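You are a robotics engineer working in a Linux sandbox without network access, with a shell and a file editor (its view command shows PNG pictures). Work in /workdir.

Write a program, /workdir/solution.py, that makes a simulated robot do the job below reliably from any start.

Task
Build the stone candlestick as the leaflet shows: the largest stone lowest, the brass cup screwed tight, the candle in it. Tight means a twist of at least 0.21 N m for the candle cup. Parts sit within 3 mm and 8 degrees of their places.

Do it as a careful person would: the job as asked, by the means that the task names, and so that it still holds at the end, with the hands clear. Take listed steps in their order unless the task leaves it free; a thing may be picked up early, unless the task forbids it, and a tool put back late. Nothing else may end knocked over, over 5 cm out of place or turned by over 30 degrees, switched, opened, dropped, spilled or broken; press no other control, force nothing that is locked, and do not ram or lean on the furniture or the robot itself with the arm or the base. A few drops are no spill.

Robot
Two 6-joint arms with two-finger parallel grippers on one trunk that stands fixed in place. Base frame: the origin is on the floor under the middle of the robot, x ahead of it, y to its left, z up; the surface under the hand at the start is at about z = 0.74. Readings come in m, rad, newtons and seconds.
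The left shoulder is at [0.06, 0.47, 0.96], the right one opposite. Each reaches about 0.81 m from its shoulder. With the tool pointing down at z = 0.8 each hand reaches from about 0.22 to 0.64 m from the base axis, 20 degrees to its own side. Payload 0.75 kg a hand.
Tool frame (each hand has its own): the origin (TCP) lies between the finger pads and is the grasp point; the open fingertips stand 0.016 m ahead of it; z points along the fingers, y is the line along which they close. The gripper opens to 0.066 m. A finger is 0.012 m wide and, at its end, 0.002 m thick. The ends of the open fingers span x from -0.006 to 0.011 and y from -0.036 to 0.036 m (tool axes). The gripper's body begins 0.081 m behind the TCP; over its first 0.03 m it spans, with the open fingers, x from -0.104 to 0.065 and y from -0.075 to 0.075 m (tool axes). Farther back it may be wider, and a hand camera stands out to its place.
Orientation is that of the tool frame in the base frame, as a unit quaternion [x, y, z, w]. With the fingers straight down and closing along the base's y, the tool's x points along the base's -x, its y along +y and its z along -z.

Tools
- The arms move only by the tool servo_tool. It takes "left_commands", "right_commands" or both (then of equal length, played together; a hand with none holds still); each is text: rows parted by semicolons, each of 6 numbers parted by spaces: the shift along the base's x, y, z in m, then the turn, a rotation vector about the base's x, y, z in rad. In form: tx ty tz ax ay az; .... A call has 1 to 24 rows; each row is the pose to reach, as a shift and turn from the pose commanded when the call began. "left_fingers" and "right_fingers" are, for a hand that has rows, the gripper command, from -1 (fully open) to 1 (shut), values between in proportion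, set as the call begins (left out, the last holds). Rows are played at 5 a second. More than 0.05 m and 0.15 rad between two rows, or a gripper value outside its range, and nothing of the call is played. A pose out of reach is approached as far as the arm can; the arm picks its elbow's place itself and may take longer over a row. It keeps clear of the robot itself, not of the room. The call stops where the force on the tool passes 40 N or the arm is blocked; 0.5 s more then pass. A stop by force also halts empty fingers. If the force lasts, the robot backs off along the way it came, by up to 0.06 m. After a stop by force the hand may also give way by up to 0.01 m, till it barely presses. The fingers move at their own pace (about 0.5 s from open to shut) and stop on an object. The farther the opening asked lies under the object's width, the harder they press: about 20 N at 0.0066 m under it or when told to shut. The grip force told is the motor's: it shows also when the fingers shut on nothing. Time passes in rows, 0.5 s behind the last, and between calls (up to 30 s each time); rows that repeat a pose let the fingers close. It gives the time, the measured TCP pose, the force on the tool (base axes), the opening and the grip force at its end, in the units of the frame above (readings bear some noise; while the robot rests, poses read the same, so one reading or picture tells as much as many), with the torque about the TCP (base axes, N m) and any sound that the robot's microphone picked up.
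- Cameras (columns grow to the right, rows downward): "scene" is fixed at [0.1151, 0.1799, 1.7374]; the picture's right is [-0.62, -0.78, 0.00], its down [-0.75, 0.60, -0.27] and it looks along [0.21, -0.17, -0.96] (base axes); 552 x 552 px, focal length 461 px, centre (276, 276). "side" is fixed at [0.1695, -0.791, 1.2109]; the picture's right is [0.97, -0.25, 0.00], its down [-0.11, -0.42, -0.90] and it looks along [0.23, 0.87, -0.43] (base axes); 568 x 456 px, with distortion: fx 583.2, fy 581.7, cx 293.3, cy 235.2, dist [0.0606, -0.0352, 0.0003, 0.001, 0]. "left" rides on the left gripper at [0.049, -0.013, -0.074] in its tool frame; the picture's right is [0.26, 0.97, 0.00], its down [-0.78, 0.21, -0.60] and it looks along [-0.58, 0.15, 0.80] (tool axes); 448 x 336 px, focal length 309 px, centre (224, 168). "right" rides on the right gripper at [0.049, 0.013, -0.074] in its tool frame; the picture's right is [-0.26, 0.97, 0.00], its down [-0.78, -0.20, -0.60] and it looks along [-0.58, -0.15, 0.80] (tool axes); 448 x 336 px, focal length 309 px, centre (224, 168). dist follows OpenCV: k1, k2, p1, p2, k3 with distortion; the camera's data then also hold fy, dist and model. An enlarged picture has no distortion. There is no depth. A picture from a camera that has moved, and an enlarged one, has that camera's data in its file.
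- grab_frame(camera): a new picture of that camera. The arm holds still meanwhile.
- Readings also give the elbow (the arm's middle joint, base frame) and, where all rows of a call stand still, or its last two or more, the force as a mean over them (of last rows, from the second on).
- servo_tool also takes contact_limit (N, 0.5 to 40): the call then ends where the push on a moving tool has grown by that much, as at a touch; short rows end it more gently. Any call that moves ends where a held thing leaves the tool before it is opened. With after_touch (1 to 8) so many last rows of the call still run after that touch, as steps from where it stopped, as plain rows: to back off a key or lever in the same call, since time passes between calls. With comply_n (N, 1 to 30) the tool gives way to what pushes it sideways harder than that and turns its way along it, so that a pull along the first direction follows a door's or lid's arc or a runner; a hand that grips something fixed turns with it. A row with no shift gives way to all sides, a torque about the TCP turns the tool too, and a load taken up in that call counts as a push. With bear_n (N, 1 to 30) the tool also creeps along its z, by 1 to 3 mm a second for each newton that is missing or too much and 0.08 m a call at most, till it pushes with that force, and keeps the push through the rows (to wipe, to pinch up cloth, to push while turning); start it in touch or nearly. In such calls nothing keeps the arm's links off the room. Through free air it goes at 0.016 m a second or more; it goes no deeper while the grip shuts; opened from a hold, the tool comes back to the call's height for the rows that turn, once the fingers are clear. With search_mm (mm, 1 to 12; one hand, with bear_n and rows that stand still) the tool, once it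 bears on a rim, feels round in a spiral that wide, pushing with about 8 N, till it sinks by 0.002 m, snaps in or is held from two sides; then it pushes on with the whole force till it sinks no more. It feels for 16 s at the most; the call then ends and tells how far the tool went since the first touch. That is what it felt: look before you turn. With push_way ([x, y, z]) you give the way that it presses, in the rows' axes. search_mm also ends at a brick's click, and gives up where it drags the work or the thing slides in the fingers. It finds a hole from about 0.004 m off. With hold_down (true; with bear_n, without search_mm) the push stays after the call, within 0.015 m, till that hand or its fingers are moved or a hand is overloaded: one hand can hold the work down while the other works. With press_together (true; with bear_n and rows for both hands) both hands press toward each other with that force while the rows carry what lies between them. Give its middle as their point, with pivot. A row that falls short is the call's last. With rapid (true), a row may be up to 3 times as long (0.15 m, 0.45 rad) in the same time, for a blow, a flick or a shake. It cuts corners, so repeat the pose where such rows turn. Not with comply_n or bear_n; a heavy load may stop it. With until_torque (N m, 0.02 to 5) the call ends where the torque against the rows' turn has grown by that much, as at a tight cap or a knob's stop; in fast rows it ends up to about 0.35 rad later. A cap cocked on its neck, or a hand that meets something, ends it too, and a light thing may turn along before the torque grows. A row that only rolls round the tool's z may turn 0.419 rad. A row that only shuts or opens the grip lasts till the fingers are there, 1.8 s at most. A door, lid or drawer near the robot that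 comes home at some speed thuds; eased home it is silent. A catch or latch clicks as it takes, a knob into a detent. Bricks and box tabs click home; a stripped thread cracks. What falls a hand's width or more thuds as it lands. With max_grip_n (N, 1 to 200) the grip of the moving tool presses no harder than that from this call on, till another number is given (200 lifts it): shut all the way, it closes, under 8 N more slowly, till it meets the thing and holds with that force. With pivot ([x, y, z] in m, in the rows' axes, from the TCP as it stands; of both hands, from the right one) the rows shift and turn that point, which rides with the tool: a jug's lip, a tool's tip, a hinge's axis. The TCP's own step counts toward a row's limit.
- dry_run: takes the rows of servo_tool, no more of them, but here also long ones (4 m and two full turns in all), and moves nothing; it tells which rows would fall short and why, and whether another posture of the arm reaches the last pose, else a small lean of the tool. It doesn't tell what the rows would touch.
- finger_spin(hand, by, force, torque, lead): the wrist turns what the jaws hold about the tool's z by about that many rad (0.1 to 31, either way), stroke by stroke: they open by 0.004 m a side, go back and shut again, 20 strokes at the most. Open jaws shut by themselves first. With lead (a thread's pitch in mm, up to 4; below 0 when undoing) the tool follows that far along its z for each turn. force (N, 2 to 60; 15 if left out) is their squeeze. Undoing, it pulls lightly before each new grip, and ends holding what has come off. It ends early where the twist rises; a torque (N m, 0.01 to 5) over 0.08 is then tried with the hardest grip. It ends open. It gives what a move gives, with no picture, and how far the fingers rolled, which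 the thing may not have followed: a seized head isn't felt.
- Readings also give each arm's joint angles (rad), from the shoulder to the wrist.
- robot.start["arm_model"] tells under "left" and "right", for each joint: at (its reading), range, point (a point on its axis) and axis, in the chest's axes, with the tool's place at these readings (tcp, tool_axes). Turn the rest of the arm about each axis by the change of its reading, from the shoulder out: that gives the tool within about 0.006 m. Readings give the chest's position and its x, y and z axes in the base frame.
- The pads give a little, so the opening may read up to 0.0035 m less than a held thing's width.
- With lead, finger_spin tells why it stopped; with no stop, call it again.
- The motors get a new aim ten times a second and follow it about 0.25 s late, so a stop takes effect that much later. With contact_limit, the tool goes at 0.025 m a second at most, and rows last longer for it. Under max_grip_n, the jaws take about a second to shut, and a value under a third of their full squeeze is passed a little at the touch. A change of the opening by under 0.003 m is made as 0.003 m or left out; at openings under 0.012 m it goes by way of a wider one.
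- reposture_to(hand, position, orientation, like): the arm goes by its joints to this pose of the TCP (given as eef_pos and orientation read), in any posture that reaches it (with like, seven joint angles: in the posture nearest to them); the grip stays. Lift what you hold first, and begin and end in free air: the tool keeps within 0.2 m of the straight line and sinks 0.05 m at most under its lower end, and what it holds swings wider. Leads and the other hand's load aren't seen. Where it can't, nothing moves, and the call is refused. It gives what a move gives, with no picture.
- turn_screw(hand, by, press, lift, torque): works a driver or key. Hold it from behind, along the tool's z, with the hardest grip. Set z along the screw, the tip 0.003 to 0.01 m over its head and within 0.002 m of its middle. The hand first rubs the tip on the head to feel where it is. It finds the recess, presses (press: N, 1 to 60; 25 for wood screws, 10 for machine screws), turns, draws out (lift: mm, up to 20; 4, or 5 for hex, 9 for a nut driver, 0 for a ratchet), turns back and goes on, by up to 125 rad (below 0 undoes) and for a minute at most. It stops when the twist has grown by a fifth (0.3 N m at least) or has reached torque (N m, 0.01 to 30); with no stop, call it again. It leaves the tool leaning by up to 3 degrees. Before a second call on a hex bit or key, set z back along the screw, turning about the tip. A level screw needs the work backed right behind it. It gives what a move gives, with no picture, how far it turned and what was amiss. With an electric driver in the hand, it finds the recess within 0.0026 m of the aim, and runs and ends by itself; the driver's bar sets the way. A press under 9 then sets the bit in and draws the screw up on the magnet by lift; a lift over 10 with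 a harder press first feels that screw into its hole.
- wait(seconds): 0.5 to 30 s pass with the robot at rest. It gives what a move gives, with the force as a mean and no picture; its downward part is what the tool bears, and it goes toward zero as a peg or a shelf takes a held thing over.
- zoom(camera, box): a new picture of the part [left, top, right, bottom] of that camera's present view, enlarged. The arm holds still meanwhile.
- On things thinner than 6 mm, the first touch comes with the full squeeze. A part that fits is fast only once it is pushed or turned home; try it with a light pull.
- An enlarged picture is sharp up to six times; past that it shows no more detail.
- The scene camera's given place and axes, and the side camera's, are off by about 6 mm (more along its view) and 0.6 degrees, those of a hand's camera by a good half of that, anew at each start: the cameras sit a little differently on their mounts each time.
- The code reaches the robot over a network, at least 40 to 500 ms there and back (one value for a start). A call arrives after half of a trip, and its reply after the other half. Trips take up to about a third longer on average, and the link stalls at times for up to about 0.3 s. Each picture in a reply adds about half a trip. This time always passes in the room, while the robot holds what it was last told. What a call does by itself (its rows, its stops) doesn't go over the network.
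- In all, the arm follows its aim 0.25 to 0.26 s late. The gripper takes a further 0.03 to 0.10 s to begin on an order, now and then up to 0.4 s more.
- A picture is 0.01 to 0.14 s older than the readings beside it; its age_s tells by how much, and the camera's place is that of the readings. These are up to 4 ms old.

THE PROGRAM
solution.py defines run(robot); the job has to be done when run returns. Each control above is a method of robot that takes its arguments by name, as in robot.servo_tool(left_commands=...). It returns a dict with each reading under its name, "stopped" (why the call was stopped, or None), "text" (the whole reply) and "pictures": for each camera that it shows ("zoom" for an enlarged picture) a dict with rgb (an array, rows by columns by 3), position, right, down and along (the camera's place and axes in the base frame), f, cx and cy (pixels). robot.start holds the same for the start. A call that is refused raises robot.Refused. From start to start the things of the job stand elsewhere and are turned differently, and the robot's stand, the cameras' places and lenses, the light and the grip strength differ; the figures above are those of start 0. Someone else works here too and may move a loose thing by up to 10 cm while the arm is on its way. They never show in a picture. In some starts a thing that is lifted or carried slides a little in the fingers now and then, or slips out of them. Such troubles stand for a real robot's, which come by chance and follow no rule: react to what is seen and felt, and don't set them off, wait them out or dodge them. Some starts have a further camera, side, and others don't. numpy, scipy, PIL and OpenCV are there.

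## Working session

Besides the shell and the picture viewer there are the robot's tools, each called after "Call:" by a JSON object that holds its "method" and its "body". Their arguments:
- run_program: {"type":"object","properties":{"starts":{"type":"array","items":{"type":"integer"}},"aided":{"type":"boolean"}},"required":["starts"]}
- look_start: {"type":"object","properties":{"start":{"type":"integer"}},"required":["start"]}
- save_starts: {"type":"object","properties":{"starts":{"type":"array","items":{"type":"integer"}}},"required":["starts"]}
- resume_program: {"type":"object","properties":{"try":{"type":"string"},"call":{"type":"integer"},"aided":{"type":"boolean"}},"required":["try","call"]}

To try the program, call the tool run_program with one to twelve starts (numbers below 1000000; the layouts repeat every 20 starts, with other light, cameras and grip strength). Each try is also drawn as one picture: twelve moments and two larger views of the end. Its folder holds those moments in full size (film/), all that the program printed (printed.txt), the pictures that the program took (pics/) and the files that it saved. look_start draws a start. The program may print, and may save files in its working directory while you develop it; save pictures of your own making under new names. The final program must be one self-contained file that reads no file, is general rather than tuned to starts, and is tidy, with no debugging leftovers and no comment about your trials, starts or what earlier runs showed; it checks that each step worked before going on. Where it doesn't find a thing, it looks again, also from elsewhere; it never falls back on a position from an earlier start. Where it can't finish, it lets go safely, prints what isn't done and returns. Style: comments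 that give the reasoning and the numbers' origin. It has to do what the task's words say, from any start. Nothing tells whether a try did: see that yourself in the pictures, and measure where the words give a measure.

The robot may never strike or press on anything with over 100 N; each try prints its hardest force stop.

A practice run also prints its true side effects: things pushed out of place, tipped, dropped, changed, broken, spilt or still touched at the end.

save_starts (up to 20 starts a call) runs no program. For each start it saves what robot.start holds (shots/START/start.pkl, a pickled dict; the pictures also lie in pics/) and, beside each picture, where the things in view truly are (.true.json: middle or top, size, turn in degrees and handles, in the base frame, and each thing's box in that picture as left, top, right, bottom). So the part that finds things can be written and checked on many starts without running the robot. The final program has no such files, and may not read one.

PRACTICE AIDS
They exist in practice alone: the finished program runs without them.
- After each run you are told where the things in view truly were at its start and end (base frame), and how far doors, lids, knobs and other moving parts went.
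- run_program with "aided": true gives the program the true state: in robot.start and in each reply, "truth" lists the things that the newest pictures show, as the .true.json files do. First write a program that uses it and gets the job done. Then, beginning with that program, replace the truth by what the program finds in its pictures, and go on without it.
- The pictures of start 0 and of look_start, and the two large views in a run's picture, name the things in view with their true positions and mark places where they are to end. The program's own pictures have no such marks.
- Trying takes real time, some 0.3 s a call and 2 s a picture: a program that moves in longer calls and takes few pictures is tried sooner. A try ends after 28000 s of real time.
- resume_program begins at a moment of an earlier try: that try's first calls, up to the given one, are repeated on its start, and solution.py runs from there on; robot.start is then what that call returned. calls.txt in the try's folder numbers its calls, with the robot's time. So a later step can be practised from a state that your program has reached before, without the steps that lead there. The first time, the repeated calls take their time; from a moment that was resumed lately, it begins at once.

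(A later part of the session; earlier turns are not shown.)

```bash
cd /workdir; cat src/d0_scene.py src/f_hand.py
```

```text
# ------------------------------------------------------------------------------------------------- the table
# The front edge of the plate that the arms stand on.
BASE_PLATE = np.array([(0.18, y, z) for y in np.arange(-0.65, 0.65, 0.02) for z in (0.79, 0.82, 0.85)])
WORK_AREA = (GRID[..., 0] < 0.7) & (np.abs(GRID[..., 1]) < 0.62)


class Scene:
    """Where everything is, in the scene camera's frame; the arms are gauged to agree with it."""

    def __init__(self, robot):
        self.robot, self.whole = robot, robot.start["pictures"]["scene"]
        self.plinth, self.parts = kit()
        self.boards = self.ground = np.zeros(GRID.shape[:2], bool)
        self.clutter, self.random = [BASE_PLATE], np.random.default_rng(0)
        self.sighted = None             # the plinth's pose as last found, without a watching hand's corrections

    def tiles(self):
        """Three enlarged pictures that cover the work area, at about 1 mm to a pixel."""
        whole, size = View(self.whole, camera_pose(self.whole)), np.array(np.shape(self.whole["rgb"])[1::-1])
        views = []
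        for right, left in ((-0.55, -0.1), (-0.22, 0.22), (0.1, 0.58)):
            corners = np.clip(whole.pixels(box((0.21, right, 0.76), (0.66, left, 0.76))), 0, size)
            half = size / 2 * np.clip((np.ptp(corners, axis=0) / size).max(), 0.2, 1)
            middle = np.clip((corners.min(0) + corners.max(0)) / 2, half, size - half)
            picture = self.robot.zoom(camera="scene", box=[*map(float, middle - half), *map(float, middle + half)])
            views.append(View(picture["pictures"]["zoom"], camera_pose(picture["pictures"]["zoom"])))
        return Look(views)

    def shadow(self, part, eye, height):
        """The cells that a part covers when a picture from this eye is laid flat at this height."""
        points = carry(part.pose, part.skin)
        flat = eye + (points - eye) * ((height - eye[2]) / (points[:, 2:] - eye[2]))
        if part is self.plinth:
            low = part.skin[:, 2] < PLINTH_TOP + 0.001
            return cells_within(np.vstack([flat[low], points[low]])) | cells_within(flat[~low])
        return cells_within(flat)

    def ground_part(self, part, eye):
        """From a metre away a part's distance and tilt are less sure than the height of what it lies on."""
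        def seen_at(height):
            return eye + (part.pose[:3, 3] - eye) * (height - eye[2]) / (part.pose[2, 3] - eye[2])

        if lean(part.pose) < 0.5 and not part.handled and isinstance(part.shape, Turned):    # on its peg or in its ring
            part.pose = frame(seen_at(TABLE + part.rest))
            return
        above = part.resting(eye, 0.0)[2, 3]
        place = seen_at(TABLE + PLINTH_TOP + above)
        if self.floor(place) < TABLE + PLINTH_TOP:
            place = seen_at(TABLE + BOARD_HEIGHT / 2 + above)
        part.pose = part.resting(place, self.floor(place))

    def find_plinth(self, look, loose=False):
        """Notes where the plinth stands, and tells whether it was seen."""
        fit, eye = self.plinth.search(look, WORK_AREA, loose=loose), look.views[0].eye
        if fit:
            sight = fit.pose[:3, 3] - eye
            self.move_plinth(frame(eye + sight * (TABLE - eye[2]) / sight[2], turn(z=heading(fit.pose))))
            self.sighted = self.plinth.pose
        return fit is not None

    def survey(self, look, held):
        """Finds the loose parts again, the boards, and whatever else stands on the table."""
        for view in look.views: keep('tile', view)  # dev
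        eye, free = look.views[0].eye, WORK_AREA.copy()
        beside, found = ~self.shadow(self.plinth, eye, TABLE + 0.02), []
        for part in self.parts:
            if not part.built and part is not held:
                part.pose, fit = None, part.find(look, free, beside)
                if fit:
                    part.place(fit.pose)
                    found.append(part)
            if part.pose is not None:
                free &= ~self.shadow(part, eye, TABLE + 0.02)
        self.chart(look, eye)
        for part in found:
            self.ground_part(part, eye)

    def move_plinth(self, pose):
        """Gives the plinth a new pose, by the least turn that its four like sides allow; the stack goes along."""
        if self.plinth.pose is not None:
            pose = squared(pose, self.plinth.pose)
            for part in self.parts:
                if part.pose is not None and norm(part.pose[:2, 3] - self.plinth.pose[:2, 3]) < 0.005:
                    part.pose = pose @ inverse(self.plinth.pose) @ part.pose
        self.plinth.pose = pose

    def chart(self, look, eye):
        """Maps the boards, the bare ground that a part can be put on, and the clutter to keep away from."""
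        colour, wood, source = look.flat(TABLE + 0.004)
        parts = np.zeros(GRID.shape[:2], bool)
        for part in [self.plinth] + self.parts:
            if part.pose is not None:
                parts |= grown(self.shadow(part, eye, TABLE + 0.004), 0.006)
        bare = likeness(colour, wood - [0.05, 0, 0], (0.16, 0.035, 0.045)) > 0.1
        blue = (likeness(colour, wood + BOARD_TONE - [0.08, 0, 0], (0.25, 0.07, 0.07)) > 0.2) & ~bare
        self.boards = np.zeros_like(blue)
        for patch in patches(disc_mean(blue, 0.004) > 0.6, 0.008):
            corners = cv2.boxPoints(cv2.minAreaRect(GRID[patch].astype(np.float32)))
            self.boards |= grown(cells_within(corners), CELL)
        bare = disc_mean(bare, 0.006) > 0.5
        # Specks are shadows.
        self.ground = ~np.any(patches(disc_mean(bare | self.boards | parts, 0.006) < 0.5, 0.001), axis=0)
        # Before the table's front edge there is only the floor; what else is no ground stands on the table.
        other = ~self.ground & (source >= 0) & (GRID[..., 0] > 0.3)
        self.clutter = [BASE_PLATE]
        for patch in patches(disc_mean(other, 0.008) > 0.5, 0.001):
            patch = cells_within(GRID[patch])
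            rim = GRID[::4, ::4][(patch & grown(~patch, 0.008))[::4, ::4]]
            # In the middle it is the leaflet, 0.27 m high and leaning back; at the sides lie low cloths.
            top, back = (0.27, 0.3) if np.abs(GRID[patch][:, 1]).min() < 0.25 else (0.07, 0.0)
            self.clutter += [np.c_[rim + [back * z, 0], np.full(len(rim), TABLE + z)] for z in np.arange(0, top, 0.02)]

    def footprint(self, part):
        return cells_within(carry(part.pose, part.skin))

    def taken(self, *without):
        """The cells under the rod and under all things but these."""
        prints = [self.footprint(part) for part in [self.plinth] + self.parts
                  if part.pose is not None and part not in without]
        return np.any(prints + [norm(GRID - self.plinth.pose[:2, 3]) < ROD_RADIUS], 0)

    def floor(self, points):
        """The height of what a thing at these places would lie on."""
        heights = BOARD_HEIGHT * self.boards[cell_of(points)]
        if self.plinth.pose is not None:
            local = (points[..., :2] - self.plinth.pose[:2, 3]) @ self.plinth.pose[:2, :2]
            heights = np.where(np.abs(local).max(-1) < PLINTH_HALF, PLINTH_TOP, heights)
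        return TABLE + heights

    def obstacles(self, *without):
        return np.vstack(self.clutter + [carry(part.pose, part.skin) for part in [self.plinth] + self.parts
                                         if part.pose is not None and part not in without])


def squared(pose, like):
    """A pose, turned by the quarter turns that bring its heading nearest to another's."""
    return pose @ frame(axes=turn(z=round(wrap(heading(like) - heading(pose)) / (np.pi / 2)) * np.pi / 2))


def patches(mask, area):
    """The connected pieces of a mask that have at least this area."""
    count, labels, stats, _ = cv2.connectedComponentsWithStats(mask.astype(np.uint8))
    return [labels == index for index in range(1, count) if stats[index, cv2.CC_STAT_AREA] * CELL ** 2 > area]


# ------------------------------------------------------------------------------------------------- taking hold
PAD = np.array([0.003, 0.0, 0.004])     # where a part is met, in the tool's frame: 12 mm behind the fingertips
PLAY = 0.0004                           # what is left of an arm's errors once it is gauged


def waist(part, closing):
    """The two points where fingers that close along this line in a part's frame meet it, and its width there."""
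    ends = np.outer([1, -1], unit(closing * [1, 1, 0]))
    touches = part.shape.touch(ends) if isinstance(part.shape, Stone) else ends * part.half[1] + UP * part.hold
    return touches, part.shape.reach(ends).sum()


def opening(part, grip):
    return min(waist(part, grip[1, :3])[1] + 0.013, WIDE_OPEN)


def bite(part, grip):
    """How far the shorter reaching fingertip comes past the point where it meets a part."""
    return Fingers.tip[0, 2] - carry(grip, waist(part, grip[1, :3])[0])[:, 2].max()


def holds(part):
    """The ways to hold a part, cheapest first: a cost, the hand's slant, and the part's pose in the tool's frame.
    A pitch above 0 lowers the camera's side of the hand.  A stone may be taken with a roll as well.  A part that
    lies on its side is taken so slanted that it can be held upright with a like slant the other way."""
    rolls, choices = (0, -0.15, 0.15, -0.3, 0.3) if isinstance(part.shape, Stone) else (0,), []
    pitches = (0, 0.15, 0.3, 0.45, 0.6, 0.8, -0.2, -0.4, -0.8)
    if lean(part.pose) > 1:
        pitches = 0.8, 1.0, 1.3, -0.8, -1.0, -1.3
    for closing in np.arange(16) * np.pi / 8:
        touches, width = waist(part, turn(z=closing)[:, 0])
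        middle, skew = touches.mean(0), abs((touches[0] - touches[1]) @ turn(z=closing)[:, 1])
        # Both points of touch have to lie on the pads, and the open fingers need 4 mm a side.
        if skew > 0.01 or width > WIDE_OPEN - 0.008:
            continue
        for pitch, roll in itertools.product(pitches, rolls):
            axes = turn(z=closing - np.pi / 2) @ turn(y=-pitch) @ turn(x=roll) @ DOWN
            # A part may slide, so it is held as deep as it allows.
            tool = frame(middle - axes @ PAD, axes)
            low = carry(tool, np.vstack(Fingers(width).wedges(0)))[:, 2].min() + part.half[2] + part.dip
            cost = 2 * pitch ** 2 + 3 * abs(roll) + 200 * skew + 100 * (width - 2 * part.half[1])
            choices.append((cost, (pitch, roll), inverse(shifted(tool, axes[:, 2] * max(-low, 0) / axes[2, 2]))))
    return sorted(choices, key=lambda choice: choice[0])


def effort(arm, poses, gap, obstacles, least_room=0.001):
    """A cost for passing through some tool poses, from the joints' strain and the want of room; or infinity."""
    strain = max(arm.strain(pose) for pose in poses)
    room = min(arm.room(pose, gap, obstacles) for pose in poses) if strain < 1 else 0
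    return 1.5 * strain ** 2 + least_room / room if room > least_room else np.inf


def above_ground(arm, tool, gap):
    """How far a tool pose has to be raised for the fingertips to clear what the part lies on."""
    return max(0.0014 - arm.room(tool, gap, np.zeros((0, 3))), 0)


def best_fit(part, pose, views):
    """The best Fit among the ways that a part may lie when it seems to have this pose."""
    ways, slides, stone = [np.eye(3)], [0.0], isinstance(part.shape, Stone)
    if stone or part.handled:
        ways += [turn(*tilt) for tilt in 0.25 * ring(4)]
    if stone:
        ways = [stance @ way for way in ways for stance in part.stances(False)[::2] + part.stances(True)[::2]]
    elif part.handled:      # its ends are hard to tell apart, and to place along its axis
        ways += [turn(x=np.pi)] + [pose[:3, :3].T @ stance for stance in part.stances(False) + part.stances(True)]
        slides += [0.3 * part.half[2], -0.3 * part.half[2]]
    return max((Fit(part.shape, pose @ frame(UP * slide, way), views, part.doubt(0.006, 0.004), 0.01, PLAY)
                for way in ways for slide in slides), key=lambda fit: fit.match)


def examine(arm, part):
    """Two close views from different sides give a part's place, its tilt, and which way round it lies.  They are
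    enlarged, which tells a sharp outline from the soft edge of its shadow even where the colours are alike.  If
    the part has been moved but is still in sight, it is looked at again where it now is."""
    for _ in range(2):
        views = []
        for pose in viewpoints(arm, part.pose[:3, 3], 2, (0.17, 0.22), 0.7, part.pose[2, 3] + 0.06,
                               lambda pose: pose[:3, :3] @ arm.errors.mount[:3, 2]):
            arm.travel(pose, 0.02, WIDE_OPEN)
            views.append(arm.look(carry(part.pose, part.skin + 0.008 * unit(part.skin))))
        if not views:
            raise Trouble(f"the {part.name} lies where no hand can look at it")
        fit = best_fit(part, part.pose, views)
        if part.handled and isinstance(part.shape, Turned):     # once more, from the better guess
            fit = best_fit(part, fit.pose, views)
        trace('  examine', part.name, np.round(fit.matches, 2), st(part.pose, fit.pose), 'at', mm(fit.pose[:3, 3]), 'lean', np.degrees(lean(fit.pose)).round())  # dev
        for view in views: keep('exam', view, part=part.name, fit=fit.pose)  # dev
        if fit.match > 0.58 and min(fit.matches) > 0.4:
            part.place(fit.pose)
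            return
        fit = part.find(Look([arm.look()]), norm(GRID - part.pose[:2, 3]) < 0.05)
        if not fit:
            break
        part.place(fit.pose)
    raise Trouble(f"the {part.name} is not where it was")


def grasp(arm, part, grip, across=0.0025):
    """Comes down on a part, looking again on the way, and grips it.  The hand is put right while the fingertips
    are still above the part, and from there it goes straight down."""
    def miss():
        view = arm.look()
        # A wide search may take the inner edge of a rim for its outer one, so narrower ones are made as well.
        fit = max((Fit(part.shape, part.pose, [view], [0.002, 0.002, 0.0007, 0.01, 0.01, 0.05], capture, PLAY / 4)
                   for capture in (0.0015, 0.004, 0.008)), key=lambda each: each.match)
        trace('  near', round(fit.match, 2), st(part.pose, fit.pose), 'pad', mm(carry(inverse(arm.pose) @ fit.pose @ inverse(grip), PAD) - PAD))  # dev
        keep('near', view, part=part.name, fit=fit.pose)  # dev
        if fit.match < 0.4:
            raise Trouble(f"the {part.name} is not where it was")
        part.pose = fit.pose
        return carry(part.pose @ inverse(grip), PAD) - carry(arm.pose, PAD)

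    tips = carry(part.pose @ inverse(grip), Fingers.tip)[:, 2].min()
    over = carry(part.pose, part.skin)[:, 2].max() + 0.002 - tips
    arm.travel(shifted(part.pose @ inverse(grip), UP * (over + 0.01)), 0.008, opening(part, grip))
    miss()
    # The closing fingers push the part to their middle; across them it stays where it is.
    allowed, ahead = np.array([across, 0.003, 0.003]), np.zeros(3)
    for attempt in range(4):
        target = part.pose @ inverse(grip)
        arm.land(shifted(target, UP * over + ahead), PAD, max(across / 2, 0.0007), 6)
        landed = carry(arm.pose, PAD) - ahead
        arm.settle(target[2, 3])
        # On the way down the hand strays by up to 2 mm, and much the same each time.
        ahead += (landed - carry(arm.pose, PAD)) * [1, 1, 0] / (attempt + 1)
        if (np.abs(miss() @ arm.pose[:3, :3]) < allowed * (1 + attempt / 3)).all():
            break
    else:
        raise Trouble(f"the fingers do not get round the {part.name}")
    grip = inverse(arm.pose) @ part.pose
    middle = carry(grip, waist(part, grip[1, :3])[0].mean(0))
    trace('  waist in tool', mm(middle))  # dev
    arm.held, arm.grip, part.pose, part.handled = part, shifted(grip, [0, -middle[1], 0]), None, True
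    arm.fingers(0.0)


def in_hand(arm):
    """Measures how the part sits in the fingers.  Held at two points it may slide, or pivot about their line."""
    part = arm.held
    touches, width = waist(part, arm.grip[1, :3])
    if arm.gap < width - 0.01:
        raise arm.lost()
    view, pivot, best = arm.look(), frame(carry(arm.grip, touches.mean(0))), None
    for angle, slide in itertools.product((0, -0.15, 0.15, -0.3, 0.3, -0.5, 0.5), (0, 0.005, 0.01, -0.005)):
        guess = view.tool @ pivot @ frame(axes=turn(y=angle)) @ inverse(pivot) @ arm.grip
        fit = Fit(part.shape, shifted(guess, -UP * slide), [view], [0.0015] * 3 + [0.06] * 3, 0.003, PLAY / 4)
        best = fit if best is None or fit.match > best.match + 0.03 else best
        if best.match > 0.85:
            break
    trace('  in hand', round(best.match, 2), st(arm.grip, inverse(view.tool) @ best.pose), 'gap', mm(arm.gap))  # dev
    keep('held', view, part=part.name, fit=best.pose)  # dev
    if best.match < 0.4:
        raise Trouble(f"the {part.name} does not sit in the fingers as it should")
    arm.grip = inverse(view.tool) @ best.pose
    return best.pose


def release(arm, top=0.0):
    """Opens the fingers, leaves the part where it is, and rises clear of it and of a top at some height."""
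    part = arm.held
    if part:
        part.pose, arm.held = arm.pose @ arm.grip, None
        arm.fingers(opening(part, arm.grip))
        arm.rise(max(top, part.pose[2, 3] + part.half[2]) + 0.035 - arm.pose[2, 3], 0.01)
```

```bash
cd /workdir; cat src/d_arm.py
```

```text
# ------------------------------------------------------------------------------------------------- the arms

class Chain:
    """An arm's geometry.  Its six angles are: the heading of the arm's plane, the upper arm's lean from the
    vertical, the elbow's bend, and the wrist's roll, pitch and second roll."""

    def __init__(self, model, chest):
        points = np.array(model["point"])
        self.shoulder = points[1] + chest
        self.upper, self.fore = norm(points[3] - points[1]), norm(points[5] - points[3])
        self.hand = norm(model["tcp"] - points[5])

    def pose(self, angles):
        plane = turn(z=angles[0])
        forearm = plane @ turn(y=angles[1] + angles[2])
        axes = forearm @ turn(z=angles[3]) @ turn(y=angles[4]) @ turn(z=angles[5])
        elbow = self.shoulder + plane @ turn(y=angles[1])[:, 2] * self.upper
        return frame(elbow + forearm[:, 2] * self.fore + axes[:, 2] * self.hand, axes)

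    def angles(self, pose):
        """The angles for a pose, elbow up and wrist bent down; out of reach the elbow comes out straight."""
        wrist = pose[:3, 3] - pose[:3, 2] * self.hand - self.shoulder
        cosine = (wrist @ wrist - self.upper ** 2 - self.fore ** 2) / (2 * self.upper * self.fore)
        bend = np.arccos(np.clip(cosine, -1, 1))
        bearing = np.arctan2(wrist[1], wrist[0])
        leaning = (np.arctan2(np.hypot(*wrist[:2]), wrist[2])
                   - np.arctan2(self.fore * np.sin(bend), self.upper + self.fore * np.cos(bend)))
        rest = (turn(z=bearing) @ turn(y=leaning + bend)).T @ pose[:3, :3]
        return np.array([bearing, leaning, bend, np.arctan2(rest[1, 2], rest[0, 2]),
                         np.arccos(np.clip(rest[2, 2], -1, 1)), np.arctan2(rest[2, 1], -rest[2, 0])])


class Errors:
    """What lies between an arm's readings and the truth: an offset in each joint, the camera's seat on the hand
    and the arm's seat on the trunk.  The usual sizes follow the task sheet (2 to 6 degrees in all, mostly in the
    wrist; 3 mm and 0.35 degrees for a hand camera)."""
    usual = np.r_[np.radians([1.5, 0.7, 1.0, 3.0, 1.5, 2.0]), [0.003] * 3, [0.006] * 3, 0.02, 0.02, 0.005,
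                  [0.003] * 2]

    def __init__(self, chain, mount, values=np.zeros(17)):
        self.chain, self.told_mount, self.values = chain, mount, values
        self.mount = nudged(mount, values[6:12])
        seat = frame(chain.shoulder)
        self.seat = nudged(seat, np.r_[values[12:], 0]) @ inverse(seat)

    def true(self, reading):
        angles = self.chain.angles(reading)
        return self.seat @ self.chain.pose(angles + self.values[:6]) @ inverse(self.chain.pose(angles)) @ reading

    def camera(self, reading):
        return self.true(reading) @ self.mount

    def reading(self, pose):
        """The reading at which the tool truly has this pose."""
        local = inverse(self.seat) @ pose
        angles = self.chain.angles(local)
        return self.chain.pose(angles - self.values[:6]) @ inverse(self.chain.pose(angles)) @ local

    def fitted(self, fingers, sightings, gauge):
        """The errors that explain how the camera sees its own fingers and a gauge whose pose is known, and how
        badly each sighting of the gauge still fits.  fingers is a Fit in the tool's frame; a sighting is the
        tool's reading, the camera pose that was assumed, and the gauge's Fit in that picture."""
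        def weights(fit):       # no fit is trusted beyond 0.2 mm and 0.06 degrees
            return np.linalg.cholesky(np.linalg.inv(fit.spread + np.diag([0.0002] * 3 + [0.001] * 3) ** 2)).T

        terms = [(None, inverse(self.mount) @ fingers.pose, np.eye(4), weights(fingers))]
        terms += [(reading, inverse(camera) @ fit.pose, gauge, weights(fit)) for reading, camera, fit in sightings]

        def misses(scaled):
            errors = Errors(self.chain, self.told_mount, scaled * self.usual)
            return [weight @ step_between((errors.mount if reading is None else errors.camera(reading)) @ seen, true)
                    for reading, seen, true, weight in terms]

        found = least_squares(lambda x: np.concatenate(misses(x) + [x]), self.values / self.usual).x
        return Errors(self.chain, self.told_mount, found * self.usual), norm(np.array(misses(found)))[1:]


WIDE_OPEN = 0.066
# The hand as boxes in the tool's frame (low corner, high corner), with y counted outward from the middle: the
# palm, the camera, the motor behind, and the wrist.  From the task sheet, and from measuring the hand.
HAND = np.array([[(-0.036, 0, -0.17), (0.020, 0.075, -0.081)], [(0.020, 0, -0.125), (0.072, 0.036, -0.070)],
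                 [(-0.105, 0, -0.18), (-0.055, 0.040, -0.105)], [(-0.055, 0, -0.24), (0.035, 0.045, -0.125)]])
# A finger in slices from its tip back, with y counted outward from its pad.
FINGER = np.array([[(-0.0015, 0, 0.011), (0.009, 0.004, 0.0156)], [(-0.006, 0, 0.004), (0.011, 0.007, 0.011)],
                   [(-0.009, 0.001, -0.006), (0.013, 0.012, 0.004)], [(-0.014, 0.002, -0.018), (0.016, 0.017, -0.006)],
                   [(-0.018, 0.003, -0.03), (0.018, 0.022, -0.018)], [(-0.022, 0.004, -0.081), (0.022, 0.042, -0.03)]])


class Arm:
    """One arm.  Poses are true ones in the scene's frame, unless they are called readings."""

    def __init__(self, robot, side, scene):
        self.robot, self.side, self.scene, self.outward = robot, side, scene, 1 if side == "left" else -1
        self.chain = Chain(robot.start["arm_model"][side], np.array(robot.start["chest position"]))
        self.note(robot.start)
        self.errors = Errors(self.chain, inverse(self.reading) @ camera_pose(robot.start["pictures"][side]))
        self.held = self.grip = None        # the part in the fingers, and its pose in the tool's frame
        self.other, self.barred = None, []  # the other arm, and places that the robot did not let this one get to

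    def note(self, reply):
        axes = Rotation.from_quat(reply[self.side + "_orientation"]).as_matrix()
        self.reading, self.gap = frame(reply[self.side + "_eef_pos"], axes), reply[self.side + "_finger_gap"]
        self.joints = reply[self.side + "_joint angles"]

    @property
    def pose(self):
        return self.errors.true(self.reading)

    @property
    def shoulder(self):
        return carry(self.errors.seat, self.chain.shoulder)

    def bearing(self, point):
        return np.arctan2(*(point - self.shoulder)[1::-1])

    def hide_in(self, view, whole=True):
        """Masks this hand, or only its fingers, in a view."""
        palm = [box(low * [1, 0, 1] - high * [0, 1, 0], high) for low, high in HAND] if whole else []
        for block in [*Fingers(self.gap).wedges(2.1 if whole else 1.7), *palm]:
            view.hide(carry(self.pose, block), round(view.focal / (300 if whole else 80)) + 1)

    # ---- what the arm can do

    def strain(self, pose):
        """0 for an easy posture, rising to 1 where a joint is at its limit or the elbow all but straight."""
        _, leaning, bend, roll, pitch, spin = self.chain.angles(self.errors.reading(pose))
        return max(0, 1 - min((bend - 0.3) / 0.4, (2.8 - bend) / 0.3, (1.4 - leaning) / 0.1, (2.4 - abs(roll)) / 0.6,
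                              (pitch - 0.25) / 0.3, (2.17 - pitch) / 0.15, (2.98 - abs(spin)) / 0.4))

    def in_reach(self, pose):
        """The pose, drawn level toward the shoulder as far as it takes to leave the elbow a little bent."""
        wrist = self.errors.reading(pose) @ [0, 0, -self.chain.hand, 1]
        out = wrist[:3] - self.chain.shoulder
        most = np.sqrt(max((0.975 * (self.chain.upper + self.chain.fore)) ** 2 - out[2] ** 2, 0.01))
        return shifted(pose, np.r_[unit(out[:2]) * min(most - norm(out[:2]), 0), 0])

    def room(self, pose, gap, obstacles, load=None):
        """The least distance from the fingers, the rest of the hand, the forearm and a load (points in the
        tool's frame) to the obstacles and the ground."""
        boxes = np.vstack([HAND + [[-0.003] * 3, [0.003] * 3], FINGER + [0, gap / 2, 0]])
        local = carry(inverse(pose), obstacles)
        local = local[norm(local - [0, 0, -0.09]) < 0.2]
        folded = np.c_[local[:, 0], np.abs(local[:, 1]), local[:, 2]]
        gaps = [norm(np.maximum(np.maximum(boxes[:, :1] - folded, folded - boxes[:, 1:]), 0)).min(initial=1)]
        corners = boxes[:, box((0, 0, 0), (1, 1, 1)).astype(int), np.arange(3)].reshape(-1, 3)
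        corners = np.vstack([corners, corners * [1, -1, 1]])
        if load is not None:
            gaps.append(norm(np.maximum(np.maximum(load.min(0) - local, local - load.max(0)), 0)).min(initial=1))
            corners = np.vstack([corners, load])
        corners = carry(pose, corners)
        gaps.append((corners[:, 2] - self.scene.floor(corners)).min())
        wrist, tall = carry(pose, [0, 0, -self.chain.hand]), obstacles[obstacles[:, 2] > 0.84]
        for back in (0.05, 0.1, 0.15):          # the forearm, 0.04 m in radius, rises from the wrist to the elbow
            gaps.append(norm(tall - wrist - back * unit(self.shoulder - wrist)).min(initial=1) - 0.04)
        return min(gaps)

    # ---- moving

    def order(self, control, **arguments):
        """Calls a control of the robot.  An idle arm gives a little, too, when the other one moves."""
        try:
            reply = control(**arguments)
        except self.robot.Refused as refusal:
            raise Trouble(f"the robot refused a move: {refusal}") from refusal
        self.note(reply)
        self.other.note(reply)
        if self.held and "left the tool" in (reply["stopped"] or ""):
            raise self.lost()
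        if "force" in (reply["stopped"] or ""):
            raise Trouble(f"the {self.side} hand met something on its way")
        return reply

    def servo(self, steps, gap=None, **options):
        options[self.side + "_commands"] = ";".join(" ".join(f"{value:.5f}" for value in row) for row in steps)
        if gap is not None:
            options[self.side + "_fingers"] = float(np.clip(1 - 2 * gap / WIDE_OPEN, -1, 1))
        return self.order(self.robot.servo_tool, **options)

    def relax(self):
        """Commands the present pose outright, and returns it.  Rows only add to the command, so it is not known
        otherwise."""
        aim = self.reading
        self.order(self.robot.reposture_to, hand=self.side, position=aim[:3, 3].tolist(),
                   orientation=Rotation.from_matrix(aim[:3, :3]).as_quat().tolist(), like=list(self.joints))
        return aim

    def lost(self):
        part, self.held = self.held, None
        return Trouble(f"the {part.name} slipped out of the fingers")

    def fingers(self, gap, **options):
        return self.servo(np.zeros((4, 6)), gap, **options)

    def follow(self, readings, gap=None):
        """Plays a list of readings as rows.  They count from where the arm is, so its lag is carried along."""
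        for first in range(0, len(readings), 22):
            origin = readings[first - 1] if first else self.reading
            self.servo([step_between(origin, reading) for reading in readings[first:first + 22]], gap)

    def straight(self, start, end, stride):
        step = step_between(start, end)
        count = int(max(norm(step[:3]) / stride, norm(step[3:]) / (4 * stride))) + 1
        return [self.errors.reading(nudged(start, step * share)) for share in eased(count)]

    def swing(self, start, end, stride):
        """Between two poses by the joints, so that the wrist never winds past its stop."""
        a, b = (self.chain.angles(self.errors.reading(pose)) for pose in (start, end))
        poses = [self.chain.pose(a + share * (b - a)) for share in np.linspace(0, 1, 13)]
        steps = np.array([step_between(*pair) for pair in zip(poses, poses[1:])])
        count = int(12 * max(norm(steps[:, :3]).max() / stride, norm(steps[:, 3:]).max() / (4 * stride))) + 1
        return [self.chain.pose(a + share * (b - a)) for share in eased(count)]

    def steer(self, target, within=0.002, tries=4, stride=0.015):
        """Goes straight to a pose.  The soft joints leave the tool short of it, so the rest is asked for again."""
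        for _ in range(tries):
            self.follow(self.straight(self.pose, target, stride))
            miss = step_between(self.pose, target)
            if norm(miss[:3]) < within and norm(miss[3:]) < 8 * within:
                return True
        return False

    def travel(self, target, within=0.004, gap=None):
        """Up, across at the lowest height that clears everything by 25 mm, and down; the fingers go to a gap."""
        start, obstacles = self.pose, self.scene.obstacles(self.held)
        load = None if self.held is None else carry(self.grip, self.held.skin)
        stride = 0.03 if self.held is None else 0.02
        for height in np.arange(0.82, 1.13, 0.03):
            ends = [self.in_reach(shifted(pose, UP * max(height - pose[2, 3], 0))) for pose in (start, target)]
            way = [self.errors.true(reading) for reading in self.swing(*ends, 0.03)]
            if all(self.room(pose, max(gap or 0, self.gap), obstacles, load) > 0.025 for pose in ends[:1] + way):
                break
        if ends[0][2, 3] > start[2, 3] + 0.002:
            self.steer(ends[0], 0.008, stride=stride)
        self.follow(self.swing(self.pose, ends[1], stride), gap)
        if not self.steer(target, within, stride=stride) and norm(self.pose[:3, 3] - target[:3, 3]) > 0.02:
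            self.barred.append(target[:3, 3])
            raise Trouble(f"the {self.side} hand did not get where it was sent")

    def stand(self, target):
        """Goes to a place to wait or watch from, unless the hand is about there."""
        if norm(self.pose[:3, 3] - target[:3, 3]) > 0.03:
            self.travel(target, 0.02, None if self.held else WIDE_OPEN)

    def park(self):
        """Out to the side, where the arm hides nothing from the scene camera; with a load, low over the table."""
        place = (0.38, 0.54 * self.outward, 0.93) if self.held else (0.25, 0.62 * self.outward, 1.03)
        self.stand(frame(place, turn(z=0.7 * self.outward * (self.held is None)) @ DOWN))

    def rates(self):
        """The tool's step for a turn of each joint, as columns."""
        angles = self.chain.angles(self.reading)
        here = self.chain.pose(angles)
        return np.array([step_between(here, self.chain.pose(angles + 1e-5 * each)) / 1e-5 for each in np.eye(6)]).T

    def land(self, target, point, within, tries):
        """Comes down on a pose so that a point in the tool's frame is sideways within so much of its place.
        The joints stick, so small corrections get lost; but their lag repeats to 0.5 mm when a move does.  So
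        the same loop, up and slowly down, is made again with the last miss taken off.  Later misses are mostly
        chance, and only a part of them is taken off."""
        angles = self.chain.angles(self.errors.reading(target))
        # Each joint has to turn well beyond its stickiness, which is 0.04 rad in the shoulder and under 0.01 in
        # the others.  Together the turns lift the hand by about 50 mm, and do not lead it aside.
        loop = np.array([0.012, -0.07, -0.045, -0.03, 0.115, 0])
        down = np.array([step_between(self.chain.pose(angles), self.chain.pose(angles + loop * share))
                         for share in (1, 0.85, 0.7, 0.55, 0.42, 0.3, 0.2, 0.14, 0.09, 0.05, 0.02, 0)])
        offs = []  # dev
        for count in range(tries):
            miss = step_between(self.pose, target)
            if count > 1 and norm(miss[:3]) < 0.003:
                miss = miss / min(count, 3)
            # The way up begins straight, since the fingers may be round a part.
            clear = np.r_[UP * (max(miss[2], 0) + 0.008), 0, 0, 0]
            self.servo([*paced(0 * clear, clear), *paced(clear, miss + down[0]), *(miss + down[1:])])
            off = carry(self.pose, point) - carry(target, point)
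            offs.append(mm(off))  # dev
            if norm(off[:2]) < within and -0.002 < off[2] < 0.003:
                trace('   land', *offs)  # dev
                return True
        trace('   land FAILED', *offs)  # dev
        return False

    def settle(self, height):
        """Straight down to a height; the last millimetres in steps that are too short to overshoot much."""
        self.sink(self.pose[2, 3] - height - 0.001, 0.005)
        for _ in range(4):
            rest = self.pose[2, 3] - height
            if rest > 0.001:
                self.servo([np.r_[-UP * min(rest, 0.004) * share, 0, 0, 0] for share in (0.5, 1)])

    def sink(self, depth, stride):
        """Straight down, without corrections, which would only strain against the rod."""
        self.follow(self.straight(self.pose, shifted(self.pose, -UP * depth), stride))

    def rise(self, height, stride):
        """Straight up after a way down.  The shoulder is first sent ahead by its stickiness; else the wrist would
        start alone and drag the fingers 6 mm aside."""
        self.servo(np.outer((0.5, 1), -0.028 * self.rates()[:, 1]))
        self.sink(-height, stride)

    def wiggle(self, depth, radius=0.002, count=24, period=6):
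        """Down by depth while the wrist leads the tool round small circles.  That frees a part that cants."""
        wrist = self.rates()[:, 3:5]
        shares = np.arange(1, count + 1) / count
        radii = radius * np.clip(np.minimum(shares / 0.3, (1 - shares) / 0.12), 0, 1)
        circles = ring(period)[np.arange(count) % period, :2] * radii[:, None]
        self.servo(circles @ np.linalg.pinv(wrist[:2], 0.1).T @ wrist.T - np.outer(shares, np.r_[UP * depth, 0, 0, 0]))

    # ---- seeing

    def look(self, points=None):
        """A picture from the hand's camera, enlarged round these points if any, with the fingers masked."""
        picture = self.robot.start["pictures"][self.side]
        size, area = np.array(np.shape(picture["rgb"])[1::-1]), None
        if points is not None:
            pixels = View(picture, self.errors.camera(self.reading)).pixels(points)
            half = size / 2 * np.clip(((np.ptp(pixels, axis=0) + 24) / size).max(), 0.25, 1)
            middle = np.clip((pixels.min(0) + pixels.max(0)) / 2, half, size - half)
            area = [*map(float, middle - half), *map(float, middle + half)] if half[0] < 0.45 * size[0] else None
        if area:
            picture = self.robot.zoom(camera=self.side, box=area)["pictures"]["zoom"]
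        else:
            picture = self.robot.grab_frame(camera=self.side)["pictures"][self.side]
        # The camera's told place strays from the tool's reading by up to 2 mm, so the reading alone is gone by.
        view = View(picture, self.errors.camera(self.reading))
        view.reading, view.tool = self.reading, self.pose
        self.hide_in(view, whole=False)
        return view


def paced(first, last):
    """Rows that lead from one row to another, by no more than 18 mm and 0.07 rad each."""
    count = int(max(norm((last - first)[:3]) / 0.018, norm((last - first)[3:]) / 0.07)) + 1
    return np.linspace(first, last, count + 1)[1:]


def eased(count):
    """Shares of a move for its rows: count at full speed, with a slower one at each end."""
    speeds = np.r_[0.45, np.ones(count - 1), 0.55] if count > 1 else np.ones(1)
    return np.cumsum(speeds) / speeds.sum()
```

```bash
cd /workdir; cat dev/x14.py dev/m3.py dev/m2.py dev/ed.py dev/build.py dev/sum.py; cat dev/hook.py
```

```text
def main(job):
    """let each part go once on its way to the rod, and see whether the build recovers"""
    import os
    rng = np.random.default_rng(int(os.getcwd().split('start')[-1]) if os.getcwd().split('start')[-1].isdigit() else int(time.time()))
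    dropped = set(p.name for p in job.parts if RESUME and p.handled and (p.built or p is next(q for q in job.parts if not q.built))); start_on = Job.start_on; recover = Job.recover; fresh = []
    def falling(self, arm, aside):
        part = arm.held
        if part.name in dropped: return start_on(self, arm, aside)
        dropped.add(part.name)
        cost, yaw = self.seating(arm, part, arm.grip)
        end = self.on_axis(part, self.entry(part) + .035, yaw) @ inverse(arm.grip)
        back = rng.uniform(.015, .13); follow = Arm.follow
        def cut(s, readings, gap=None):
            far = [norm((s.errors.true(r) @ s.grip)[:2, 3] - self.plinth.pose[:2, 3]) for r in readings]
            k = next((i for i, d in enumerate(far) if d < back), None) if s is arm else None
            if k is None: return follow(s, readings, gap)
            Arm.follow = follow; follow(s, readings[:k + 1], gap)
            trace('DROP', part.name, 'from', mm((s.pose @ s.grip)[:3, 3] - self.plinth.pose[:3, 3])); s.held = None
            s.fingers(WIDE_OPEN); fresh.append(part); raise Trouble('let go')
        Arm.follow = cut
        try: arm.travel(end, .008)
        finally: Arm.follow = follow
        return start_on(self, arm, aside)
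    def noted(self, part):
        try: recover(self, part)
        finally:
            t = SPY[0].truth.get(part.name); tp = SPY[0].truth.get('plinth')
            trace('LANDED' if fresh else 'LIES', part.name, t and (mm(np.array(t['centre']) - [*tp['centre'][:2], TABLE]), t.get('tilt')), 'seen', None if part.pose is None else (mm(part.pose[:3, 3] - self.plinth.pose[:3, 3]), np.degrees(lean(part.pose)).round())); fresh.clear()
    Job.start_on = falling; Job.recover = noted; Job.screw = None
    global ATTEMPTS; ATTEMPTS = 6
    everything = list(job.parts); job.parts = list(job.parts); job.tight = True; lost = []
    order = job.parts[:7]
    job.parts = list(order)
    while True:
        job.build()
        bad = next((p for p in job.parts if not p.built), None)
        if bad is None: break
        trace('NOT RECOVERED', bad.name); lost.append(bad.name); job.withdraw()
        if job.started(bad) or len(job.parts) < 5: break
        job.parts.remove(bad)
        with contextlib.suppress(*MISHAPS): job.look_round()
    job.withdraw(); print('lost', lost)
"""offline: the survey after each landing of a live drop run.  m3.py RUN [name filter]"""
from m2 import *
import sol,glob,re,zlib,time
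from multiprocessing import Pool
def cases(run):
    out=[]
    for d in sorted(glob.glob(f'/workdir/runs/{run}_start*')):
        for l in open(d+'/trace.txt'):
            m=re.match(r'(\d+) LANDED (.*?) \(array\((\[.*?\])\), (\d+)\)',l)
            if m: out.append((d.split('/')[-1],int(m[1]),m[2],np.array(eval(m[3]))/1000,int(m[4])))
    return out
def setup(c):
    run,n,name,rel,tilt=c; D=load(run); T=[e for e in D if e['tag']=='tile' and e['n']<=n][-3:]
    cks=sorted((int(f.split('ck')[-1][:-2]),f) for f in glob.glob(f'/workdir/runs/{run}/ck*.z')); d=pickle.loads(zlib.decompress(open([f for k,f in cks if k<T[0]['n']][-1],'rb').read()))
    class R: start=d['start']
    sc=Scene(R()); sc.boards,sc.ground,sc.clutter=d['maps']; sc.plinth.shape.built=d['built']
    for p,(q,b) in zip([sc.plinth]+sc.parts,d['parts']): p.pose,p.built=q,b
    for p,(h,sk,w) in zip(sc.parts,d['more']):
        p.handled,p.skin=h,sk
        if w is not None: p.shape.waves=w
    sc.move_plinth(T[0]['plinth']); part=next(p for p in sc.parts if p.name==name); part.handled=True; part.pose=None
    return sc,part,Look([view(e) for e in T])
def one(c):
    sc,part,look=setup(c); merits={}; find=Part.find
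    def noted(s,*a,**k): f=find(s,*a,**k); merits[s.name]=f and round(float(f.merit),2); return f
    Part.find=noted; before={p.name:p.pose for p in sc.parts}
    try: sc.survey(look,None)
    finally: Part.find=find
    err=None if part.pose is None else norm((part.pose-sc.plinth.pose)[:2,3]-c[3][:2])
    others=[p.name for p in sc.parts if p is not part and not p.built and before[p.name] is not None and (p.pose is None or norm((p.pose-before[p.name])[:2,3])>.02)]
    return c,err,merits[part.name],others
if __name__=='__main__':
    C=[c for c in cases(sys.argv[1]) if len(sys.argv)<3 or re.search(sys.argv[2],c[2])]; t=time.time()
    with Pool() as p: R=p.map(one,C,1)
    for c,err,m,o in R:
        if err is None or err>.01 or o: print(c[0][-3:],c[1],c[2],c[3]*1000,c[4],'err',err and round(err*1000),m,o)
    for name in sorted({c[2] for c in C}): print(name,sorted(m for c,e,m,o in R if c[2]==name and e is not None and e<.01))
    print(len(R),round(time.time()-t))
import sys,pickle; sys.path.insert(0,'/workdir/dev')
from sol import *
np.set_printoptions(precision=3,suppress=True)
def load(run): return pickle.load(open(f'/workdir/runs/{run}/dev.pkl','rb'))
def view(e):
    v=View(dict(rgb=cv2.imdecode(e['png'],1),**e['pic']),e['pose']); v.open=np.unpackbits(e['open'])[:v.open.size].reshape(v.open.shape).astype(np.float32); return v
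def crop(v,point,r=.1,size=400):
    c=v.pixels(np.asarray(point)); h=r*v.focal/norm(v.eye-point); M=np.float32([[size/2/h,0,size/2-c[0]*size/2/h],[0,size/2/h,size/2-c[1]*size/2/h]]); return cv2.warpAffine(v.rgb[...,::-1].copy(),M,(size,size))
if __name__=='__main__':
    ims=[]
    for s,n in ((443,632),(444,639),(445,583)):
        D=load(f'043_start{s}'); T=[e for e in D if e['tag']=='tile' and e['n']<=n][-3:]; ims.append(crop(view(T[1]),T[1]['plinth'][:3,3]+UP*.04))
    for s,n in ((443,632),(444,639),(445,583)):
        D=load(f'043_start{s}'); T=[e for e in D if e['tag']=='placed' and e['n']<=n][-1:]; ims.append(crop(view(T[0]),T[0]['plinth'][:3,3]+UP*.04))
    D=load('043_start448'); ims+=[cv2.resize(view(e).rgb[...,::-1],(400,400)) for e in D if e['tag']=='exam' and e['n']>155][:2]
    cv2.imwrite('/tmp/a.png',np.vstack([np.hstack(ims[:4]),np.hstack(ims[4:])]))
def sub(p,old,new,cnt=1):
    p='/workdir/src/'+p; s=open(p).read(); assert s.count(old)>=1,(p,old); open(p,'w').write(s.replace(old,new,cnt))
def span(p,a,b,new):
    """replace from marker a up to (not including) marker b; b=None: to the end"""
    p='/workdir/src/'+p; s=open(p).read(); i=s.index(a); j=len(s) if b is None else s.index(b,i+1); open(p,'w').write(s[:i]+new+s[j:])
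import glob,sys,os,base64
src=''.join(open(f).read() for f in sorted(glob.glob('/workdir/src/*.py')))
open('/workdir/dev/sol.py','w').write(src+'\ndef trace(*a, **k): pass\nkeep=mm=st=checkpoint=step_hook=trace\n')
if len(sys.argv)>1:
    if sys.argv[1]=='final': src=''.join(l for l in src.splitlines(True) if not l.rstrip().endswith('# dev'))
    extra='' if sys.argv[1]=='final' else ''.join('\n\n'+(open(f'/workdir/dev/{a}.py').read() if not a.endswith('.z') else 'RESUME = %r\n'%base64.b64encode(open(a,'rb').read())) for a in sys.argv[1:])
    open('/workdir/solution.py','w').write(src+extra)
print(len(src.splitlines()),'lines')
"""per start summary of a run: sum.py NNN"""
import sys,glob,re
for d in sorted(glob.glob(f'runs/{sys.argv[1]}_start*'),key=lambda p:int(p.split('start')[-1])):
    L=open(d+'/trace.txt').read().splitlines(); o=[]
    for l in L:
        n=l.split()[0] if l.split() else ''
        if '== ' in l: o.append('|'+l.split('== ')[1].split()[0]+n)
        elif 'missed' in l: o.append('m')
        elif ' put down' in l: o.append('pd')
        elif ' rake' in l: o.append('rake')
        elif ' slide ' in l: o.append('sl')
        elif 'TROUBLE' in l: o.append('T'+n)
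        elif 'twists' in l: o.append('tw%.2f'%max(map(float,re.findall(r'-?\d+\.\d*',l.split('twists')[1]))))
        elif ' on rod' in l:
            a=re.findall(r'-?\d+\.\d*',l.split('on rod')[1])
            if float(a[4])>1.5 or float(a[0])+float(a[1])<1.1: o.append('r(%s,%s,%s)'%(a[0],a[1],a[4]))
        elif 'Error' in l or 'Trouble' in l and 'raise' not in l: o.append(l[:80])
    print(d.split('start')[-1],' '.join(o))
# ---- dev hooks
import pickle, time, traceback, zlib, base64
np.set_printoptions(precision=2, suppress=True, linewidth=200)
DEV = []; SPY = []
class Spy:
    def __init__(s, robot): s.r = robot; s.start = robot.start; s.Refused = robot.Refused; s.truth = {}; s.n = 0; s.t = 0; s.note(robot.start); SPY.append(s); s.log = open('trace.txt', 'w')
    def note(s, r):
        s.t = r.get('time_s', s.t)
        for t in r.get('truth') or []:
            n = t['name']
            k = {86:'grey stone',75:'white stone',66:'red stone',56:'tan stone',46:'black stone'}.get(round(max(t['size'])*1000), n) if n == 'drilled stone' else {'slate plinth':'plinth','wooden collar':'collar','candle cup':'cup'}.get(n, n)
            s.truth[k] = t
    def __getattr__(s, k):
        def f(**a):
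            r = getattr(s.r, k)(**a); s.note(r); s.n += 1
            if 'time_s' in r and 'left_eef_pos' in r or 'right_eef_pos' in r: s.last = r
            if r.get('stopped'): trace('  [stopped: %s]' % r['stopped'][:150])
            return r
        return f
def trace(*a):
    s = SPY[0]; line = ' '.join(' '.join(str(x).split()) if not isinstance(x, str) else x for x in a).replace('[ ', '[')
    s.log.write('%d %s\n' % (s.n, line)); s.log.flush()
def keep(tag, view, **k):
    ok, png = cv2.imencode('.png', view.rgb); n = k.get('part', 'plinth'); s = SPY[0]
    DEV.append(dict(tag=tag, n=s.n, png=png, pic=dict(f=view.focal, cx=view.centre[0], cy=view.centre[1]), pose=view.pose, open=np.packbits(view.open > 0), tool=getattr(view, 'tool', None), truth=s.truth.get(n), tplinth=s.truth.get('plinth'), plinth=JOB[0].plinth.pose if JOB else None, **k))
    t = s.truth.get(n)
    if t and tag in ('side', 'placed'): trace('      truth', mm(np.array(t['centre']) - [*s.truth['plinth']['centre'][:2], 0]), 'tilt', t.get('tilt'))
def mm(v): return (np.asarray(v) * 1000).round(1)
def st(a, b): d = step_between(a, b); return '%s mm %s deg' % (' '.join(str(mm(d[:3])).split()), ' '.join(str(np.degrees(d[3:]).round(1)).split()))
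JOB = []
RESUME = None
def checkpoint(job):
    s = SPY[0]; sc = job.scene; st0 = {k: v for k, v in s.start.items() if k != 'pictures'}
    st0['pictures'] = {c: {k: (np.zeros_like(v) if k == 'rgb' else v) for k, v in p.items()} for c, p in s.start['pictures'].items()}
    d = dict(n=s.n, start=st0, maps=(sc.boards, sc.ground, sc.clutter), built=job.plinth.shape.built, parts=[(p.pose, p.built) for p in [job.plinth] + job.parts], more=[(p.handled, p.skin, getattr(p.shape, 'waves', None)) for p in job.parts], tight=job.tight,
             arms=[(a.errors.values, a.reading, a.gap, job.gauged.get(a), a.held and a.held.name, a.grip) for a in job.arms])
    open('ck%d.z' % s.n, 'wb').write(zlib.compress(pickle.dumps(d)))
def restore(robot):
    d = pickle.loads(zlib.decompress(base64.b64decode(RESUME))); robot.start = d['start']; robot.n = d['n']; job = Job(robot); sc = job.scene
    sc.boards, sc.ground, sc.clutter = d['maps']; job.plinth.shape.built = d['built']
    for p, (q, b) in zip([job.plinth] + job.parts, d['parts']): p.pose, p.built = q, b
    job.tight = d.get('tight', False); sc.sighted = job.plinth.pose
    for p, (h, sk, w) in zip(job.parts, d.get('more', [])):
        p.handled, p.skin = h, sk
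        if w is not None: p.shape.waves = w
    for a, (v, r, g, at, held, grip) in zip(job.arms, d['arms']):
        a.errors = Errors(a.chain, a.errors.told_mount, v); a.reading, a.gap, a.grip = r, g, grip; a.held = next((p for p in job.parts if p.name == held), None)
        if at is not None: job.gauged[a] = at
    return job
def run(robot):
    robot = Spy(robot); t0 = time.time()
    try:
        job = restore(robot) if RESUME else Job(robot); JOB.append(job); main(job); print('done', robot.n, round(time.time() - t0))
    except Exception: e = traceback.format_exc(); trace(e); print(e.splitlines()[-1])
    pickle.dump(DEV, open('dev.pkl', 'wb'))
def main(job): job.build(); job.withdraw(); print([p.name for p in job.parts if not p.built])
def step_hook(job, arm, twists): pass
```

```bash
cd /workdir; for r in 026 029 031 034 035 040 041 042; do for d in runs/${r}_start*; do s=$(cat $d/printed.txt $d/trace.txt 2>/dev/null | grep -o "the [a-z ]* slipped" | sort | uniq -c | tr '\n' ';'); [ -n "$s" ] && echo $d $s; done; done; python3 dev/build.py; cat src/b_shapes.py | sed -n 1,190p | grep -n "class \|def " 
```

```text
runs/026_start35 2 the grey stone slipped;
runs/026_start37 2 the red stone slipped;
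runs/026_start39 2 the white stone slipped;
runs/029_start42 2 the cup slipped;
runs/029_start51 2 the red stone slipped;
runs/029_start58 2 the black stone slipped;
runs/031_start100 1 the grey stone slipped;
runs/031_start104 1 the red stone slipped; 1 the white stone slipped;
runs/031_start105 1 the tan stone slipped;
runs/034_start113 2 the black stone slipped;
runs/034_start114 2 the black stone slipped;
runs/034_start115 2 the red stone slipped;
runs/034_start118 2 the cup slipped;
runs/034_start119 2 the grey stone slipped; 2 the red stone slipped; 2 the white stone slipped;
runs/034_start151 2 the black stone slipped;
runs/035_start211 2 the white stone slipped;
runs/040_start1002 4 the tan stone slipped;
runs/040_start218 2 the cup slipped;
runs/041_start312 2 the grey stone slipped;
runs/042_start425 1 the tan stone slipped;
runs/042_start426 1 the red stone slipped; 1 the white stone slipped;
runs/042_start428 1 the grey stone slipped;
runs/042_start429 1 the grey stone slipped;
runs/042_start432 1 the cup slipped;
runs/042_start435 1 the white stone slipped;
2007 lines
11:def edge_normals(points, tangents, outward, eye):
16:def joined(pieces):
21:def box(low, high):
25:def block_outline(corners, eye, spacing, bevel=0.0):
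40:class Fingers:
45:    def __init__(self, gap):
48:    def wedges(self, length=1.0):
52:    def outline(self, eye):
61:class Rod:
65:    def __init__(self, start, spacing):
68:    def outline(self, eye):
77:class Plinth:
83:    def __init__(self, built=PLINTH_TOP):
86:    def skin(self):
91:    def outline(self, eye):
96:class Stone:
105:    def __init__(self, half, waves):
108:    def reach(self, directions):
113:    def touch(self, directions):
118:    def skin(self):
121:    def outline(self, eye):
139:class Turned:
144:    def __init__(self, section, plain=False):
151:    def cells(self, places):
154:    def reach(self, directions):
157:    def skin(self):
162:    def in_sight(self, points, eye):
168:    def outline(self, eye):
```

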